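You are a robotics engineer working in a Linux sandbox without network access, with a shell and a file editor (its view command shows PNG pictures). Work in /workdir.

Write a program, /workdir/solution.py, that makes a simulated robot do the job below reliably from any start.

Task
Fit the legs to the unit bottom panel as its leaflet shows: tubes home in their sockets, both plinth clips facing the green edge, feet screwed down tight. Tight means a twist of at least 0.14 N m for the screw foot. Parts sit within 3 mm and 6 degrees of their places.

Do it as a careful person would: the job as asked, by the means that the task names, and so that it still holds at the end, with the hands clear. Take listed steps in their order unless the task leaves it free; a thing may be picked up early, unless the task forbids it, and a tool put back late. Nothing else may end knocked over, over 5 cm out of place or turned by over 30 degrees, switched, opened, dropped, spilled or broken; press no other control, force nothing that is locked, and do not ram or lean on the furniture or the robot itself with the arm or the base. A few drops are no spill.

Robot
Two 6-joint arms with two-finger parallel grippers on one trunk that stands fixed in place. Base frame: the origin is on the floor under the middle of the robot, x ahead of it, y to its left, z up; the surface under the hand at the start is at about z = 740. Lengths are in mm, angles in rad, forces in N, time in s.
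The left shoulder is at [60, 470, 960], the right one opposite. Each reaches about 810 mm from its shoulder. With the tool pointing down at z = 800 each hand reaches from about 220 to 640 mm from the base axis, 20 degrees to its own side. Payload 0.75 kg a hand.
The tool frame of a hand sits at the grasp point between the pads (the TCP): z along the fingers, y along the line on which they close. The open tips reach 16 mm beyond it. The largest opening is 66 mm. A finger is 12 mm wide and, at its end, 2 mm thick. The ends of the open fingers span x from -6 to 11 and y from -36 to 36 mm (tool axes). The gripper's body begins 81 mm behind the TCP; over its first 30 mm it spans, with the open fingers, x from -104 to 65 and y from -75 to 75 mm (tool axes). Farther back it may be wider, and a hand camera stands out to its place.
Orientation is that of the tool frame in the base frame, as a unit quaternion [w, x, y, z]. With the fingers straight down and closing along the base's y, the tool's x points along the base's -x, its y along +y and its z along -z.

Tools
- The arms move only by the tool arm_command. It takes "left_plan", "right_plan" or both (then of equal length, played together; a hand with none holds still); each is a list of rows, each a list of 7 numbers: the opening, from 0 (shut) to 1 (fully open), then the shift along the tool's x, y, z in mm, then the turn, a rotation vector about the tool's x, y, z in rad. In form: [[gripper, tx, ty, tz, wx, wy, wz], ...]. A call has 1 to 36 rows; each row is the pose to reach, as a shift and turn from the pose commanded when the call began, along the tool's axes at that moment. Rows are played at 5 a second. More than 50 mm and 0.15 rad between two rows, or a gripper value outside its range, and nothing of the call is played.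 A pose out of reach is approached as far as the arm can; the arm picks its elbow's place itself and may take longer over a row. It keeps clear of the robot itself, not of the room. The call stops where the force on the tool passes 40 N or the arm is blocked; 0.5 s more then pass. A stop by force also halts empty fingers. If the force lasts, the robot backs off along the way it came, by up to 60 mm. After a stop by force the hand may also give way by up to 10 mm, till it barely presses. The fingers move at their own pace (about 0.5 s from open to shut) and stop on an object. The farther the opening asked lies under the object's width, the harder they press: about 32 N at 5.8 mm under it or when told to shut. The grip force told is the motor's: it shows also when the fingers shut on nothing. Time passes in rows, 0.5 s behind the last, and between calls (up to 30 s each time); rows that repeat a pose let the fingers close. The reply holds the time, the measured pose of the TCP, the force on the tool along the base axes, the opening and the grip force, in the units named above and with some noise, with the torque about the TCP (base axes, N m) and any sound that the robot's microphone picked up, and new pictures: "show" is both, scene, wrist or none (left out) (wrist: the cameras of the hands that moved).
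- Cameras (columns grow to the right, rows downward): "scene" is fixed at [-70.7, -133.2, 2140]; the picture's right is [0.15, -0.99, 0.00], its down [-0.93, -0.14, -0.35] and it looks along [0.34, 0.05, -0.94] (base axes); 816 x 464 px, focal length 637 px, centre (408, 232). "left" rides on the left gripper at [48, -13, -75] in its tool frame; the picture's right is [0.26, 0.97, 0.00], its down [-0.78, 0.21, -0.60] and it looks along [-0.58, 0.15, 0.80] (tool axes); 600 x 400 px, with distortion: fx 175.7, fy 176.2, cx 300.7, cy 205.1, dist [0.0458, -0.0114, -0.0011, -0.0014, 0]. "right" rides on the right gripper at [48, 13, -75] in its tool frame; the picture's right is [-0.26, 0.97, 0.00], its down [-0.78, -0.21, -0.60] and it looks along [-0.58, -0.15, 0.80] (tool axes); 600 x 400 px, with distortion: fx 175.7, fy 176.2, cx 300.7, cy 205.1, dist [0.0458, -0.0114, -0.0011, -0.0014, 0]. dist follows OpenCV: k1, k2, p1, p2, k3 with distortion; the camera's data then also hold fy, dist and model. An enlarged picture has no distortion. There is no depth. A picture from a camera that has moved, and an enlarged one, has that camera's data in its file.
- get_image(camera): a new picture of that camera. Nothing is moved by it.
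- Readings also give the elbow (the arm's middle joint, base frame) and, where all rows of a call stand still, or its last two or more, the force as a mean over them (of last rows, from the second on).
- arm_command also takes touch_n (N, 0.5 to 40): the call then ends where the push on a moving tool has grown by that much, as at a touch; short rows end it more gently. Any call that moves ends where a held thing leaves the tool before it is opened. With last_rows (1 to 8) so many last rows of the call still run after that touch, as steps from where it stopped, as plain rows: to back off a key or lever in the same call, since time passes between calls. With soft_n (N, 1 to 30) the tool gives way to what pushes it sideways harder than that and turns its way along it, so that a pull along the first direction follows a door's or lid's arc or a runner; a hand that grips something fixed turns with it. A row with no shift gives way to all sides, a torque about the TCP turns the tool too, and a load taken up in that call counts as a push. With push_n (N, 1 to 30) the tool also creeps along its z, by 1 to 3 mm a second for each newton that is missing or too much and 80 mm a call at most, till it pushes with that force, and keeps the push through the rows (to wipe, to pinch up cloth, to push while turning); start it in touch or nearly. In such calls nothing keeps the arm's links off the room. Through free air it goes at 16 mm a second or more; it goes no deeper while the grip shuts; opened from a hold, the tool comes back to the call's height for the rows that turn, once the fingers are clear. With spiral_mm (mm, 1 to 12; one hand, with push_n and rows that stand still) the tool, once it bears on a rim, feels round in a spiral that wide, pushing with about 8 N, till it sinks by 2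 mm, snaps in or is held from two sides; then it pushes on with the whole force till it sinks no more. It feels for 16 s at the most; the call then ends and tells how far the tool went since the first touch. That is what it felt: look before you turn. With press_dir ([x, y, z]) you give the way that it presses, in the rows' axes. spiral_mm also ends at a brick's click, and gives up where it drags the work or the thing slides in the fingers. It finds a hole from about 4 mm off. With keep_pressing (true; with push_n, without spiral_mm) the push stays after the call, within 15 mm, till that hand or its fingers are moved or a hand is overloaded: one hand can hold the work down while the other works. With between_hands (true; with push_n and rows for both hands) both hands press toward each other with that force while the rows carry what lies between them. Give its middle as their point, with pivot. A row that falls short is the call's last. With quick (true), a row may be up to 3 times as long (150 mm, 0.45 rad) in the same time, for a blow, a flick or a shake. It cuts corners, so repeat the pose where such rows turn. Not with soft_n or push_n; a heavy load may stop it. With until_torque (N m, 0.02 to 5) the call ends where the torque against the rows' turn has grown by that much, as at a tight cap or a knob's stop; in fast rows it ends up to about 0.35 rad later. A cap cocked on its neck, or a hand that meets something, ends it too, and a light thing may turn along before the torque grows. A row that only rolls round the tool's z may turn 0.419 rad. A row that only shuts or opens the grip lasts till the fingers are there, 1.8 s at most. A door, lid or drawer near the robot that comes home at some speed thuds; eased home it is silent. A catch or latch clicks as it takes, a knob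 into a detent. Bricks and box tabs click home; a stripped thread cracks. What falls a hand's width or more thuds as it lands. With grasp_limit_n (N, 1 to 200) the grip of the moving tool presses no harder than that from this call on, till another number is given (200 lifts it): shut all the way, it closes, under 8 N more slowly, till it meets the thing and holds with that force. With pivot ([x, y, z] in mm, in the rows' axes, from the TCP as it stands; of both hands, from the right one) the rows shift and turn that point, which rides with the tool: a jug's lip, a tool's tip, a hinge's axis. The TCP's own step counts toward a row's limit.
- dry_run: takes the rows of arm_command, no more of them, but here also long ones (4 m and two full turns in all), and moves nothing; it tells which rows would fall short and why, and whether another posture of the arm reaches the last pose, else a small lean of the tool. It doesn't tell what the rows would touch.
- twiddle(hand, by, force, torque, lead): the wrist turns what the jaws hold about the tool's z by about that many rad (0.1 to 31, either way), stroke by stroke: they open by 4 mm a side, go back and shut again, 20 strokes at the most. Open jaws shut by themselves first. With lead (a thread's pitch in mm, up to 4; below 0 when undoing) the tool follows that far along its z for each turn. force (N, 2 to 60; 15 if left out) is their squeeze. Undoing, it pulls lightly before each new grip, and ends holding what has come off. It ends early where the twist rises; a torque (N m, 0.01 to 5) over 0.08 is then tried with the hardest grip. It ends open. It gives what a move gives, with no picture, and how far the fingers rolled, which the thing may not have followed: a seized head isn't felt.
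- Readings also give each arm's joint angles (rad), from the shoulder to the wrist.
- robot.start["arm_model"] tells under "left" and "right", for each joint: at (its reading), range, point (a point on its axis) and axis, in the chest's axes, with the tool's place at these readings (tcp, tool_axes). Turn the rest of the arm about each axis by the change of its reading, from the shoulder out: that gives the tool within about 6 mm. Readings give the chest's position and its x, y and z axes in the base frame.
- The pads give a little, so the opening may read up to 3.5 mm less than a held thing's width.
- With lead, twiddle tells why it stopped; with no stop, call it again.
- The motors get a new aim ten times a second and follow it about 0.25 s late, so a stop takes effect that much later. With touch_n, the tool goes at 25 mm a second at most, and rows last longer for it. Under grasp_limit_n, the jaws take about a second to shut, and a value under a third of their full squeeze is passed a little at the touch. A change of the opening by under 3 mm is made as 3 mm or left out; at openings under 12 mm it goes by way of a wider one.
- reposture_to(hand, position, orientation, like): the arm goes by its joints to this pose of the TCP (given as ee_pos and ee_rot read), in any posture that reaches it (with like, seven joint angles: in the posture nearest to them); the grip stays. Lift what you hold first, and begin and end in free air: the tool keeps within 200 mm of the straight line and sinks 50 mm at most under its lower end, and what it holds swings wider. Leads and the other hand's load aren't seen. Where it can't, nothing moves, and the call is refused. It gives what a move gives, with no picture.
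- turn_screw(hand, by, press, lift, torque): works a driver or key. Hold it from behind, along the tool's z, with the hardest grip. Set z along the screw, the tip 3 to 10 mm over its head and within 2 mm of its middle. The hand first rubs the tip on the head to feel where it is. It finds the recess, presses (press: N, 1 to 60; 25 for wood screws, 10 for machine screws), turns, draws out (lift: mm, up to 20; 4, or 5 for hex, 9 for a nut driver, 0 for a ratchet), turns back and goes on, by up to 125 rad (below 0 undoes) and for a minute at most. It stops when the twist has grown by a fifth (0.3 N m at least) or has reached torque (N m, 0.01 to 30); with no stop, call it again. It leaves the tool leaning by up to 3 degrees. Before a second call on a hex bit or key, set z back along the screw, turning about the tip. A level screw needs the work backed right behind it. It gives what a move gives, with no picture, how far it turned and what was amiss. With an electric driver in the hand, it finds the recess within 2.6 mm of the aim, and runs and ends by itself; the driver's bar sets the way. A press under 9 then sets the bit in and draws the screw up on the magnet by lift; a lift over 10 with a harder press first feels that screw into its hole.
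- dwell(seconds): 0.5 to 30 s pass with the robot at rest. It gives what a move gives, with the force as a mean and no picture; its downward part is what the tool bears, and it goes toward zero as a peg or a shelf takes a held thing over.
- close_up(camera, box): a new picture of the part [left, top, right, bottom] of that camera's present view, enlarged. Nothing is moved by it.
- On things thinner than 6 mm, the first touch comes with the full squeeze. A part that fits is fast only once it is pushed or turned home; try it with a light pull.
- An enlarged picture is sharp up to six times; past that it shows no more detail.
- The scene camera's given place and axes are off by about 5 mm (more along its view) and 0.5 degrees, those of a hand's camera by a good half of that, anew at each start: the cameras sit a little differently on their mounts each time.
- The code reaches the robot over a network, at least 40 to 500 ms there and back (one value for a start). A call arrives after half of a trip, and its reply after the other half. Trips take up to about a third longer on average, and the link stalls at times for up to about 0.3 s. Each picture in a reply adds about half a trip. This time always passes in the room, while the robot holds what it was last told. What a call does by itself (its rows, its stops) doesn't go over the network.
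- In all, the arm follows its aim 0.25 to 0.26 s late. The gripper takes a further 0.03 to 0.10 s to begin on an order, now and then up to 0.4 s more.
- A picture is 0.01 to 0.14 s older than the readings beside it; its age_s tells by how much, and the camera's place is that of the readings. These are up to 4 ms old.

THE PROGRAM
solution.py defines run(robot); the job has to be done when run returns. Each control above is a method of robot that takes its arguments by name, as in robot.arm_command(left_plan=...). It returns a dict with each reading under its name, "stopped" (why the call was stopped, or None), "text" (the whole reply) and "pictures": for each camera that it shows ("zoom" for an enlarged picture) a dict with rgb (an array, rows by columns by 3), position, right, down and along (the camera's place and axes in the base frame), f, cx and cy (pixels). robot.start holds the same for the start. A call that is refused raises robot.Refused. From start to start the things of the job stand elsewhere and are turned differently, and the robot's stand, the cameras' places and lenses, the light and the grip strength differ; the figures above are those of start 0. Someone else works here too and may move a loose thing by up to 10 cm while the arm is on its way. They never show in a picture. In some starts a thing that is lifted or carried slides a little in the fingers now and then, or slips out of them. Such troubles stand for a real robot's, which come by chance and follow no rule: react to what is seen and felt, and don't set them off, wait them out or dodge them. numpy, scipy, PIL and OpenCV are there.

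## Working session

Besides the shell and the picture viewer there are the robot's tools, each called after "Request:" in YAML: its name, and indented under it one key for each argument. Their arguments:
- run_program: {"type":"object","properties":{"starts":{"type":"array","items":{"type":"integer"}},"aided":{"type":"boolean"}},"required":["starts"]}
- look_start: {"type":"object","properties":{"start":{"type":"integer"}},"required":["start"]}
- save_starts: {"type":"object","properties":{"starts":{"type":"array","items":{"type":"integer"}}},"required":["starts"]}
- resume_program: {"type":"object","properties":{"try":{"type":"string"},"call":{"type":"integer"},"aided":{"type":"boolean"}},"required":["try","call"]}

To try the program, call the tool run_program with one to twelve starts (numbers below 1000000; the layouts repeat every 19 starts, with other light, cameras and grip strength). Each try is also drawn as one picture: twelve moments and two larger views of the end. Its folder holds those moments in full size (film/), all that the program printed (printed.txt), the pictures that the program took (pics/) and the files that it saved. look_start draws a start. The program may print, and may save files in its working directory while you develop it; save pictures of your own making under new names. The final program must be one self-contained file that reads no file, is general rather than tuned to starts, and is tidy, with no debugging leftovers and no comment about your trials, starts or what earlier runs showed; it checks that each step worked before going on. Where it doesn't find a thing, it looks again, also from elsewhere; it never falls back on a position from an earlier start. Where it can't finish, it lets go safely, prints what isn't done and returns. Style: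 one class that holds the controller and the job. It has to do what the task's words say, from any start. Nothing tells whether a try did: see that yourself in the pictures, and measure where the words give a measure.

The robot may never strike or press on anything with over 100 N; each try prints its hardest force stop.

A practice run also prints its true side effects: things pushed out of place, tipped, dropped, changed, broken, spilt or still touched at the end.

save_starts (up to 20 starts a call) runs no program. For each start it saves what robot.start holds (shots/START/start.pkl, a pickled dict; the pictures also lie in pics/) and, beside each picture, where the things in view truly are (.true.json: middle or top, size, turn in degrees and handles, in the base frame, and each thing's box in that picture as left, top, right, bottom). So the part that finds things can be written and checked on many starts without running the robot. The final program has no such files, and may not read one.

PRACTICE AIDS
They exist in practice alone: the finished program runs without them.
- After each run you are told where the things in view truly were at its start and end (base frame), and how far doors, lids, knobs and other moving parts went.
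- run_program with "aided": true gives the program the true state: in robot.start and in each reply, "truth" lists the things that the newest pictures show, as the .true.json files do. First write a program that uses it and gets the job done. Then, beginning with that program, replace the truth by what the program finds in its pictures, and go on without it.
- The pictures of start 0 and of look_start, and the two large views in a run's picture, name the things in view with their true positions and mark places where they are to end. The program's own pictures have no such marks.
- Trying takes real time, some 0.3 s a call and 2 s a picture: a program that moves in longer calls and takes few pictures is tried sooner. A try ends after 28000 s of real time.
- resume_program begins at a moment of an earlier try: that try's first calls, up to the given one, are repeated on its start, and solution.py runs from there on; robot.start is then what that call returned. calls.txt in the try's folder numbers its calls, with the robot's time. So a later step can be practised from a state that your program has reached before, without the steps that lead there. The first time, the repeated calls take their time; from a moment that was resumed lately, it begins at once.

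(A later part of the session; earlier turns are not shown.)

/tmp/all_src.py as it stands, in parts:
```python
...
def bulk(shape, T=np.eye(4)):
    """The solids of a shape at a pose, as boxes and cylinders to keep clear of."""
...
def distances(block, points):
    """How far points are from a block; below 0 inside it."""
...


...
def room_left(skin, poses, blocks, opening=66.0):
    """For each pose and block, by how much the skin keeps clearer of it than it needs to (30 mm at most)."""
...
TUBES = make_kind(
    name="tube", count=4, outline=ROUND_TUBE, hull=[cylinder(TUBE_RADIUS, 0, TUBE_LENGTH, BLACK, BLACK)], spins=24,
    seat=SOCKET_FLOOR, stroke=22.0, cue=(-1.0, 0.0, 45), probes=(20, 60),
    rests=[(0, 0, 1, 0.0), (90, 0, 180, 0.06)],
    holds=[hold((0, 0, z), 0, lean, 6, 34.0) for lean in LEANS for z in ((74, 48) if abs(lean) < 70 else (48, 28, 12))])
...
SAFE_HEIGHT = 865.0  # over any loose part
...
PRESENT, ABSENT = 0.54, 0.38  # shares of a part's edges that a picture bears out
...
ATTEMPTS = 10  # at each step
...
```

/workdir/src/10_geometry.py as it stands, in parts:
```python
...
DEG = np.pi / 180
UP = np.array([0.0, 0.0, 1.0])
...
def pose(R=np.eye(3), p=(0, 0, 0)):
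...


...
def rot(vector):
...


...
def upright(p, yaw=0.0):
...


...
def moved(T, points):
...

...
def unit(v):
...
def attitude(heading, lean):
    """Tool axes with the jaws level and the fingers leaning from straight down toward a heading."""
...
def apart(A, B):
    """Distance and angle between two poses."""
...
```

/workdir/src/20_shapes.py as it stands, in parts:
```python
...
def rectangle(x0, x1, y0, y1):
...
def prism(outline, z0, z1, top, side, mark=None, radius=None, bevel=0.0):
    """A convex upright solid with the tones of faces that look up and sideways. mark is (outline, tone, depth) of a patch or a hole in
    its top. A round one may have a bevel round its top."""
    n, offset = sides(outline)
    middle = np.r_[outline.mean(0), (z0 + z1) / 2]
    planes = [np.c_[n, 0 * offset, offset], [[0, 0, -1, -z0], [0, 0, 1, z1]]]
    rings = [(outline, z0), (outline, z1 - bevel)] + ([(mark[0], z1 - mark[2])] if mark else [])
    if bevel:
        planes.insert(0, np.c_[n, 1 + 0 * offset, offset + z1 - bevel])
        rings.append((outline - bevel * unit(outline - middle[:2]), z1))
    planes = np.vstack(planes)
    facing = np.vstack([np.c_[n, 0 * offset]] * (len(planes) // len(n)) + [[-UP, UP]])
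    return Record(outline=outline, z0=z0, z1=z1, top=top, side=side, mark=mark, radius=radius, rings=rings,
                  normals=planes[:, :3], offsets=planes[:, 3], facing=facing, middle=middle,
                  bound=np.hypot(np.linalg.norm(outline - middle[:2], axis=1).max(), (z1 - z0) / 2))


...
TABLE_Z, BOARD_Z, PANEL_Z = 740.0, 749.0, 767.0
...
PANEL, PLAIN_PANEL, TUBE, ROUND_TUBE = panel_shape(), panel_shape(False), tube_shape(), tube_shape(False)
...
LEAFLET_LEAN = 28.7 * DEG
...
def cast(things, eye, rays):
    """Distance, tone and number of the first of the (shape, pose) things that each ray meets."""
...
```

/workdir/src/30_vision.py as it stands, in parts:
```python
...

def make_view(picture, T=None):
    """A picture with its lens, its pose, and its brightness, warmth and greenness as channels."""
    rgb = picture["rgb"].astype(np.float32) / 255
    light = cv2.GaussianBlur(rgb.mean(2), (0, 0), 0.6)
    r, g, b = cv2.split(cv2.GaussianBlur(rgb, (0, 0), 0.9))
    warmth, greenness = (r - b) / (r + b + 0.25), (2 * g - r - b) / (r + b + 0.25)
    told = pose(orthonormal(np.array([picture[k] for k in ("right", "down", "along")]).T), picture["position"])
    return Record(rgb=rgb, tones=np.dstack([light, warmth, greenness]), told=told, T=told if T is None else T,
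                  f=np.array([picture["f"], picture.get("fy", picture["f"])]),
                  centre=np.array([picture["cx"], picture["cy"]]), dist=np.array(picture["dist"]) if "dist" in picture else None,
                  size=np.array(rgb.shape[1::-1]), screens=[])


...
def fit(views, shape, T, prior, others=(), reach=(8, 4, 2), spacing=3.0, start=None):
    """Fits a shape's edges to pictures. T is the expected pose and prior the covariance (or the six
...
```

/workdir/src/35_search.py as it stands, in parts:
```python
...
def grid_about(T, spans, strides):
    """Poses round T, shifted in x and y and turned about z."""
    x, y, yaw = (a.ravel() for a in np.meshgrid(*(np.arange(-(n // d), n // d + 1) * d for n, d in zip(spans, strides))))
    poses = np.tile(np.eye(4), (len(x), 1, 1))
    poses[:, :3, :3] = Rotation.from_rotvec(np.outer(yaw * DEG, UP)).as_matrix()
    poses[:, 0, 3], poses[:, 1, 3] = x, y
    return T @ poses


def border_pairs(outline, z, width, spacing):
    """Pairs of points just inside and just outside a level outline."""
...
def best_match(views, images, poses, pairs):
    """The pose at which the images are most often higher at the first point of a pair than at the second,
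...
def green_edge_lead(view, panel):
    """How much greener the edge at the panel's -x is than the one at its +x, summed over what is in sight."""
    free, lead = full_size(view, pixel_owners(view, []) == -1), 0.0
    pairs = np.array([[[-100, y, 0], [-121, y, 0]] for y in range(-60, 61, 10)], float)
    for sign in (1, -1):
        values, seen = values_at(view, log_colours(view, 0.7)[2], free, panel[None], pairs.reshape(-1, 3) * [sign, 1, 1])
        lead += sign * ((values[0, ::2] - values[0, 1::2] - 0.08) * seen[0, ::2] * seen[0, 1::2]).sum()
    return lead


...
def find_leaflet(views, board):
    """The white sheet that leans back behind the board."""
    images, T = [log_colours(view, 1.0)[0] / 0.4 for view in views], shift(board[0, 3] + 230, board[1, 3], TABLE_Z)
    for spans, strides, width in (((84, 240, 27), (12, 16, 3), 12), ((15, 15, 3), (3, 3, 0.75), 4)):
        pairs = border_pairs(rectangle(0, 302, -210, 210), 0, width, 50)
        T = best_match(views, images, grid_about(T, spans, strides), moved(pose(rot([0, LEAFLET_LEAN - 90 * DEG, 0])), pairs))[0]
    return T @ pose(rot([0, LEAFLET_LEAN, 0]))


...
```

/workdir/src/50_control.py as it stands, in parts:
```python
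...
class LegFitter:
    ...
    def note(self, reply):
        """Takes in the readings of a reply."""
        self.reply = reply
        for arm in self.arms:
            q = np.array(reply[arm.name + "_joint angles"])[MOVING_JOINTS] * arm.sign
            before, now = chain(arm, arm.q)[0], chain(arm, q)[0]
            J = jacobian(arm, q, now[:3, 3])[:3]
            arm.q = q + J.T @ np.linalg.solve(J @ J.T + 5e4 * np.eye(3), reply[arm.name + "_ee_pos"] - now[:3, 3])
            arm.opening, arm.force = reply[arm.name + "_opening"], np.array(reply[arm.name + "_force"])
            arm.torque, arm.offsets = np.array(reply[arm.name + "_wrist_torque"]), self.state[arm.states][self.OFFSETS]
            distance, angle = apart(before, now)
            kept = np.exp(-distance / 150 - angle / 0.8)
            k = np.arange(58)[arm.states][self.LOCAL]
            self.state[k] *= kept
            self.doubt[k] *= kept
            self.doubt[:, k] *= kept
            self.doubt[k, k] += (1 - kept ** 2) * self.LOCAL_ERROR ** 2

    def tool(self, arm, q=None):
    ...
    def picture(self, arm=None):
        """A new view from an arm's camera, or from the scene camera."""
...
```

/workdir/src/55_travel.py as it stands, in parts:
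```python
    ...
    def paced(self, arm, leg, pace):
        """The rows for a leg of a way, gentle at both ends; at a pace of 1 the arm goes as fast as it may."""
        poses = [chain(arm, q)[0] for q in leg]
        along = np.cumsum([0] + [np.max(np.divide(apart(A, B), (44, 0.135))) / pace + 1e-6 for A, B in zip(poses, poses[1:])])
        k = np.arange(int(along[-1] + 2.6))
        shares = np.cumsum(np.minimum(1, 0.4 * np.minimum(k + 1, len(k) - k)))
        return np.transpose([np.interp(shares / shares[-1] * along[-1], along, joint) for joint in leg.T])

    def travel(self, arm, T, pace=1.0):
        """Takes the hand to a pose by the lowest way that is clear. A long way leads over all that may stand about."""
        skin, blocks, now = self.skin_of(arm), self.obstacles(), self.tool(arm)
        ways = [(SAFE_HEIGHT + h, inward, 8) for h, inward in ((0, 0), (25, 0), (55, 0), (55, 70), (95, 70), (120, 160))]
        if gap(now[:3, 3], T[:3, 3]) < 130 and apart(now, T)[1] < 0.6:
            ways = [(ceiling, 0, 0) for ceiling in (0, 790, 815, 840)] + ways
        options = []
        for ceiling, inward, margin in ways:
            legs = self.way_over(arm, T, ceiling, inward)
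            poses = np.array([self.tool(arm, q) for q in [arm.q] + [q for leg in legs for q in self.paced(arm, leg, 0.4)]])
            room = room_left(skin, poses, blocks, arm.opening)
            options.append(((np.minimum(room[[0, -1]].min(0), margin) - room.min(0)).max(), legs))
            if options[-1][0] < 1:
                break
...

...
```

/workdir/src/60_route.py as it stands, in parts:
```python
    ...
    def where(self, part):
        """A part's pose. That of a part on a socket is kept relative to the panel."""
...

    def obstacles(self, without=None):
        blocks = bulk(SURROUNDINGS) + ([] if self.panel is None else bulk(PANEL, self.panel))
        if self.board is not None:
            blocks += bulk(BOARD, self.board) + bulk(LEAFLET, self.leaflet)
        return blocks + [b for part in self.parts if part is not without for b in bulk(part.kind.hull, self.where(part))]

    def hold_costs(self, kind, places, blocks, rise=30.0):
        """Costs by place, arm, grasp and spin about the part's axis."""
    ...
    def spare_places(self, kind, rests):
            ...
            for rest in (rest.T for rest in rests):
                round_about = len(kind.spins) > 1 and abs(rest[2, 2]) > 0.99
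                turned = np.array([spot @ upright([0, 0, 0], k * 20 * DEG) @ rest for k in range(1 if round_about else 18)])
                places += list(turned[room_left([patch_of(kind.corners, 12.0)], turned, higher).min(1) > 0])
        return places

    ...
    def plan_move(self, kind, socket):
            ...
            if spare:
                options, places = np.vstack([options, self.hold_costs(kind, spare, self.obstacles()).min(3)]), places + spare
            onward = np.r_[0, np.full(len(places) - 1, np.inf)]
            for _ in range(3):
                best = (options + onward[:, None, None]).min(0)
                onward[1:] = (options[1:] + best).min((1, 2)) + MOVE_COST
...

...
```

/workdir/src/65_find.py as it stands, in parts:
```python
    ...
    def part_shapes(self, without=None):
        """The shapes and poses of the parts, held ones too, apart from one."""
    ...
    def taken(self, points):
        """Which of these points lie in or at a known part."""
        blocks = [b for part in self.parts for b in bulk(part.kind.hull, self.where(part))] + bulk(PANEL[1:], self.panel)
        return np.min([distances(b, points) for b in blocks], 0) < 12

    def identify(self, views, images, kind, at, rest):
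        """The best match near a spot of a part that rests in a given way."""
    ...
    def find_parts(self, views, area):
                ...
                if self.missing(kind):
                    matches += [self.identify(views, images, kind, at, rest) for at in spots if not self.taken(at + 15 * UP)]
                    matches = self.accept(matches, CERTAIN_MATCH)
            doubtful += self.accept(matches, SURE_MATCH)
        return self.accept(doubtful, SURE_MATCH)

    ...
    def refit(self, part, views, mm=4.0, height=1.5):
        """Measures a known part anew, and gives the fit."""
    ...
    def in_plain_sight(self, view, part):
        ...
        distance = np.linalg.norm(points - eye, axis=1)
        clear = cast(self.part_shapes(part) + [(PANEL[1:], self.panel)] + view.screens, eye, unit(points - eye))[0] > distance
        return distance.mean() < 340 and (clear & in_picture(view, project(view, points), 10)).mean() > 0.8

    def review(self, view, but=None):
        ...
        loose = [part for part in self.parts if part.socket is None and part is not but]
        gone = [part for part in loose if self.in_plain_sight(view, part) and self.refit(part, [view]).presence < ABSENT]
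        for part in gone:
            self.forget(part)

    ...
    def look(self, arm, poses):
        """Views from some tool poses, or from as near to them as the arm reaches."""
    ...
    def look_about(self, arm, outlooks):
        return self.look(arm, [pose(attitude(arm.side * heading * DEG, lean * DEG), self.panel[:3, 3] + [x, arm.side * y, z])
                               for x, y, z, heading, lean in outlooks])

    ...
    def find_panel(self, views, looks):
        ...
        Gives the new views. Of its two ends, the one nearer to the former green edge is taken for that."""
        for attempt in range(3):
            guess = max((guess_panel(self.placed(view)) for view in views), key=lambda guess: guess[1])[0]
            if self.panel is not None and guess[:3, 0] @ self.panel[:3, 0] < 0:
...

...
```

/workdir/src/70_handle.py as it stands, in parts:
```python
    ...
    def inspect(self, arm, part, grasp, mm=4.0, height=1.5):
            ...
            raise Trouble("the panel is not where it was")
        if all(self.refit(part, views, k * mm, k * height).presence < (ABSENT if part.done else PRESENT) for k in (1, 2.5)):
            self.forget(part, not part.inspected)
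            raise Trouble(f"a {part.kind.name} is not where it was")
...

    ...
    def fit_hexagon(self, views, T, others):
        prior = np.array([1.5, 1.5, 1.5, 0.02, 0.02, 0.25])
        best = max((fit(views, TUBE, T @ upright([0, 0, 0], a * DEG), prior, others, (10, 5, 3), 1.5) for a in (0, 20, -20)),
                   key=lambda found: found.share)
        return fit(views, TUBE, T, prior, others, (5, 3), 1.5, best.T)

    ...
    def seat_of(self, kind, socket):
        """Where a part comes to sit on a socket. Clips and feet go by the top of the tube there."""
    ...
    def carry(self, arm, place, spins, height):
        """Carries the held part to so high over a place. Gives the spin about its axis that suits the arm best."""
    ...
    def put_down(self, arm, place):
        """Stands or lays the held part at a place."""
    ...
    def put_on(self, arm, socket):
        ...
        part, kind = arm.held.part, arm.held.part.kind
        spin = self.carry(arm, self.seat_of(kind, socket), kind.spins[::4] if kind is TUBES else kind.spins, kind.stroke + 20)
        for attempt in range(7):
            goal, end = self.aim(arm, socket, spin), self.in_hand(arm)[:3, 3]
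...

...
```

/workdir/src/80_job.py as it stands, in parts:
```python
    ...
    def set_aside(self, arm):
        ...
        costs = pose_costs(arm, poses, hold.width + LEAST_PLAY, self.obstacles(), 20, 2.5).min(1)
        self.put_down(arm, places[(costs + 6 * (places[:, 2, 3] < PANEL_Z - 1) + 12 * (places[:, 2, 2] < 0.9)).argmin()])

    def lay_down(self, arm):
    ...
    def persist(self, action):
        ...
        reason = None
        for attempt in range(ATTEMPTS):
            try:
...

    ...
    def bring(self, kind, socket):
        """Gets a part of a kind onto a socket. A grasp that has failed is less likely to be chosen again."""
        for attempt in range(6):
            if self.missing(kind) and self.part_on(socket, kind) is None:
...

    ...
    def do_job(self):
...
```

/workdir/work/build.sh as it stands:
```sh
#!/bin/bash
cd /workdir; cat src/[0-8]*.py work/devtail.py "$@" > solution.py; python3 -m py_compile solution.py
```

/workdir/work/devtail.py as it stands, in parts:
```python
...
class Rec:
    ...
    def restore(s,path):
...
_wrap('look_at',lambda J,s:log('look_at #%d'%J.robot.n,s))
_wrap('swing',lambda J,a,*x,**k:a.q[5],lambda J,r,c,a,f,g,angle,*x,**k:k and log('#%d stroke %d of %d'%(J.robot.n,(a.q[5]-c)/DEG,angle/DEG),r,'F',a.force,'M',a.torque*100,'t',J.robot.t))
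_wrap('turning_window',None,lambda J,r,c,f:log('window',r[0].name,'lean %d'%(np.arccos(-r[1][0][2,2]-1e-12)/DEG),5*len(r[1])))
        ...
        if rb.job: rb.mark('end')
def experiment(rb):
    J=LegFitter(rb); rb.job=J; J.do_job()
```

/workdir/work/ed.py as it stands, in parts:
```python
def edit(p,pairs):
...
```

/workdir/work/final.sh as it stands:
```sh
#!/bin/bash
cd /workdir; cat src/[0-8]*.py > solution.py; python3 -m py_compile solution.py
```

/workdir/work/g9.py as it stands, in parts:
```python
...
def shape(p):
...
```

```bash
cd /workdir; python3 - <<'E'
exec(open('work/ed.py').read())
edit('src/20_shapes.py',[('''with the tones of faces that look up and sideways. mark is (outline, tone, depth) of a patch or a hole in
    its top. A round one may have a bevel round its top."""''','''with the tones of faces that look up and sideways. mark is (outline, tone, depth)
    of a patch or a hole in its top. A round one may have a bevel round its top."""''')])
edit('src/30_vision.py',[('''picture["cy"]]), dist=np.array(picture["dist"]) if "dist" in picture else None,
                  size=np.array(rgb.shape[1::-1]), screens=[])''','''picture["cy"]]), size=np.array(rgb.shape[1::-1]),
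                  dist=np.array(picture["dist"]) if "dist" in picture else None, screens=[])'''),
("def make_view(picture, T=None):","def make_view(picture):"),("T=told if T is None else T,","T=told,")])
edit('src/35_search.py',[('''    x, y, yaw = (a.ravel() for a in np.meshgrid(*(np.arange(-(n // d), n // d + 1) * d for n, d in zip(spans, strides))))
''','''    ranges = [np.arange(-(n // d), n // d + 1) * d for n, d in zip(spans, strides)]
    x, y, yaw = (a.ravel() for a in np.meshgrid(*ranges))
'''),
('''    pairs = np.array([[[-100, y, 0], [-121, y, 0]] for y in range(-60, 61, 10)], float)
''','''    pairs = np.array([[x, y, 0] for y in range(-60, 61, 10) for x in (-100, -121)], float)
'''),("free, panel[None], pairs.reshape(-1, 3) * [sign, 1, 1])","free, panel[None], pairs * [sign, 1, 1])"),
('''        pairs = border_pairs(rectangle(0, 302, -210, 210), 0, width, 50)
        T = best_match(views, images, grid_about(T, spans, strides), moved(pose(rot([0, LEAFLET_LEAN - 90 * DEG, 0])), pairs))[0]
''','''        pairs = border_pairs(rectangle(0, 302, -210, 210), 0, width, 50) @ rot([0, 90 * DEG - LEAFLET_LEAN, 0])
        T = best_match(views, images, grid_about(T, spans, strides), pairs)[0]
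''')])
edit('src/55_travel.py',[('''        along = np.cumsum([0] + [np.max(np.divide(apart(A, B), (44, 0.135))) / pace + 1e-6 for A, B in zip(poses, poses[1:])])
''','''        steps = np.array([apart(A, B) for A, B in zip(poses, poses[1:])]) / (44, 0.135)
        along = np.cumsum([0, *(steps.max(1) / pace + 1e-6)])
'''),
('''        ways = [(SAFE_HEIGHT + h, inward, 8) for h, inward in ((0, 0), (25, 0), (55, 0), (55, 70), (95, 70), (120, 160))]
''','''        ways = [(SAFE_HEIGHT + height, inward, 8)
                for height, inward in ((0, 0), (25, 0), (55, 0), (55, 70), (95, 70), (120, 160))]
'''),
('''            poses = np.array([self.tool(arm, q) for q in [arm.q] + [q for leg in legs for q in self.paced(arm, leg, 0.4)]])
            room = room_left(skin, poses, blocks, arm.opening)
''','''            angles = [arm.q] + [q for leg in legs for q in self.paced(arm, leg, 0.4)]
            room = room_left(skin, np.array([self.tool(arm, q) for q in angles]), blocks, arm.opening)
''')])
edit('src/60_route.py',[('''    def obstacles(self, without=None):
''','''    def part_blocks(self, without=None):
        return [block for part in self.parts if part is not without for block in bulk(part.kind.hull, self.where(part))]

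    def obstacles(self, without=None):
'''),("        return blocks + [b for part in self.parts if part is not without for b in bulk(part.kind.hull, self.where(part))]","        return blocks + self.part_blocks(without)"),
('''                round_about = len(kind.spins) > 1 and abs(rest[2, 2]) > 0.99
                turned = np.array([spot @ upright([0, 0, 0], k * 20 * DEG) @ rest for k in range(1 if round_about else 18)])
''','''                turns = 1 if len(kind.spins) > 1 and abs(rest[2, 2]) > 0.99 else 18
                turned = np.array([spot @ upright([0, 0, 0], k * 20 * DEG) @ rest for k in range(turns)])
'''),
('''                options, places = np.vstack([options, self.hold_costs(kind, spare, self.obstacles()).min(3)]), places + spare
''','''                options = np.vstack([options, self.hold_costs(kind, spare, self.obstacles()).min(3)])
                places += spare
''')])
edit('src/65_find.py',[('''        blocks = [b for part in self.parts for b in bulk(part.kind.hull, self.where(part))] + bulk(PANEL[1:], self.panel)
        return np.min([distances(b, points) for b in blocks], 0) < 12
''','''        return np.min([distances(block, points) for block in self.part_blocks() + bulk(PANEL[1:], self.panel)], 0) < 12
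'''),
('''                    matches += [self.identify(views, images, kind, at, rest) for at in spots if not self.taken(at + 15 * UP)]
''','''                    matches += [self.identify(views, images, kind, at, rest)
                                for at in spots if not self.taken(at + 15 * UP)]
'''),
('''        clear = cast(self.part_shapes(part) + [(PANEL[1:], self.panel)] + view.screens, eye, unit(points - eye))[0] > distance
''','''        others = self.part_shapes(part) + [(PANEL[1:], self.panel)] + view.screens
        clear = cast(others, eye, unit(points - eye))[0] > distance
'''),
('''        gone = [part for part in loose if self.in_plain_sight(view, part) and self.refit(part, [view]).presence < ABSENT]
''','''        gone = [part for part in loose
                if self.in_plain_sight(view, part) and self.refit(part, [view]).presence < ABSENT]
'''),
('''        return self.look(arm, [pose(attitude(arm.side * heading * DEG, lean * DEG), self.panel[:3, 3] + [x, arm.side * y, z])
''','''        middle, side = self.panel[:3, 3], arm.side
        return self.look(arm, [pose(attitude(side * heading * DEG, lean * DEG), middle + [x, side * y, z])
'''),("        for attempt in range(3):\n            guess","        for _ in range(3):\n            guess")])
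edit('src/70_handle.py',[('''        if all(self.refit(part, views, k * mm, k * height).presence < (ABSENT if part.done else PRESENT) for k in (1, 2.5)):
''','''        least = ABSENT if part.done else PRESENT
        if all(self.refit(part, views, k * mm, k * height).presence < least for k in (1, 2.5)):
'''),
('''        best = max((fit(views, TUBE, T @ upright([0, 0, 0], a * DEG), prior, others, (10, 5, 3), 1.5) for a in (0, 20, -20)),
                   key=lambda found: found.share)
''','''        best = max((fit(views, TUBE, T @ upright([0, 0, 0], spin * DEG), prior, others, (10, 5, 3), 1.5)
                    for spin in (0, 20, -20)), key=lambda found: found.share)
'''),
('''        spin = self.carry(arm, self.seat_of(kind, socket), kind.spins[::4] if kind is TUBES else kind.spins, kind.stroke + 20)
''','''        spins = kind.spins[::4] if kind is TUBES else kind.spins
        spin = self.carry(arm, self.seat_of(kind, socket), spins, kind.stroke + 20)
''')])
edit('src/80_job.py',[('''        self.put_down(arm, places[(costs + 6 * (places[:, 2, 3] < PANEL_Z - 1) + 12 * (places[:, 2, 2] < 0.9)).argmin()])
''','''        off_the_panel, lying = places[:, 2, 3] < PANEL_Z - 1, places[:, 2, 2] < 0.9
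        self.put_down(arm, places[(costs + 6 * off_the_panel + 12 * lying).argmin()])
'''),("for attempt in range(ATTEMPTS)","for _ in range(ATTEMPTS)"),("for attempt in range(6)","for _ in range(6)")])
edit('src/50_control.py',[('''            arm.opening, arm.force = reply[arm.name + "_opening"], np.array(reply[arm.name + "_force"])
            arm.torque, arm.offsets = np.array(reply[arm.name + "_wrist_torque"]), self.state[arm.states][self.OFFSETS]
''','''            arm.opening, arm.offsets = reply[arm.name + "_opening"], self.state[arm.states][self.OFFSETS]
''')])
s=open('work/devtail.py').read().replace("a.force","np.array(J.reply[a.name+'_force'])").replace("a.torque*100","np.array(J.reply[a.name+'_wrist_torque'])*100"); open('work/devtail.py','w').write(s)
open('work/x3.py','w').write('''
def experiment(rb):
    J,_=rb.restore(MARK); J.survey=lambda:None; J.do_job()
''')
E
grep -n '.\{121,\}' src/*.py | cut -c1-60; grep -n "make_view(" src/*.py | cut -c1-110; python3 - <<'E'
exec(open('/workdir/work/dev.py').read())
p=border_pairs(rectangle(0, 302, -210, 210), 0, 4, 50)
print(np.abs(moved(pose(rot([0, LEAFLET_LEAN - 90 * DEG, 0])), p)-p@rot([0, 90 * DEG - LEAFLET_LEAN, 0])).max())
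E
work/par.sh work/c1.py 0 1 5 13 | cut -c1-200; work/build.sh; rm -rf snap/src; cp -r src snap/src
```

```text
src/30_vision.py:4:def make_view(picture):
src/40_arm.py:21:    arm.mount = inverse(chain(arm, at)[0]) @ make_view(start["pictures"][name]).told
src/50_control.py:72:        view = make_view(picture)
0.0
0 5s t3:L0[19]>(-90,35)>R20 t1:L40[8] t2:L20[4] t0:L20[4] c1:L10p[26]>(-90,0)>R0 c0:L0[7] f2:R40[10] f0:R30[4] f3:R10[2] f1:R-10[1]
1 7s t3:L90[36]>(-90,0 ly)>L50 t1:L20[4] t2:L20[4] t0:L20[5] c1:L0[7] c0:L0[9] f2:L10[2] f0:R-20[22]>(-90,-35)>L0 f3:R30[6] f1:R20[2]
5 6s t3:L30[6] t1:L-120[43]>(0,35 ly)>R60 t2:L20[5] t0:L30[8] c1:L10[11] c0:L0[11] f2:R50[12] f0:R30[6] f3:R-10[2] f1:R0[2]
13 7s t3:L30[5] t1:L20[4] t2:L20[4] t0:L20[5] c1:L90[50]>(90,370 ly)>L-30>(-45,0)>L0 c0:L0[10] f2:L20[7] f0:R50[14] f3:R30[4] f1:R-10[2]
```

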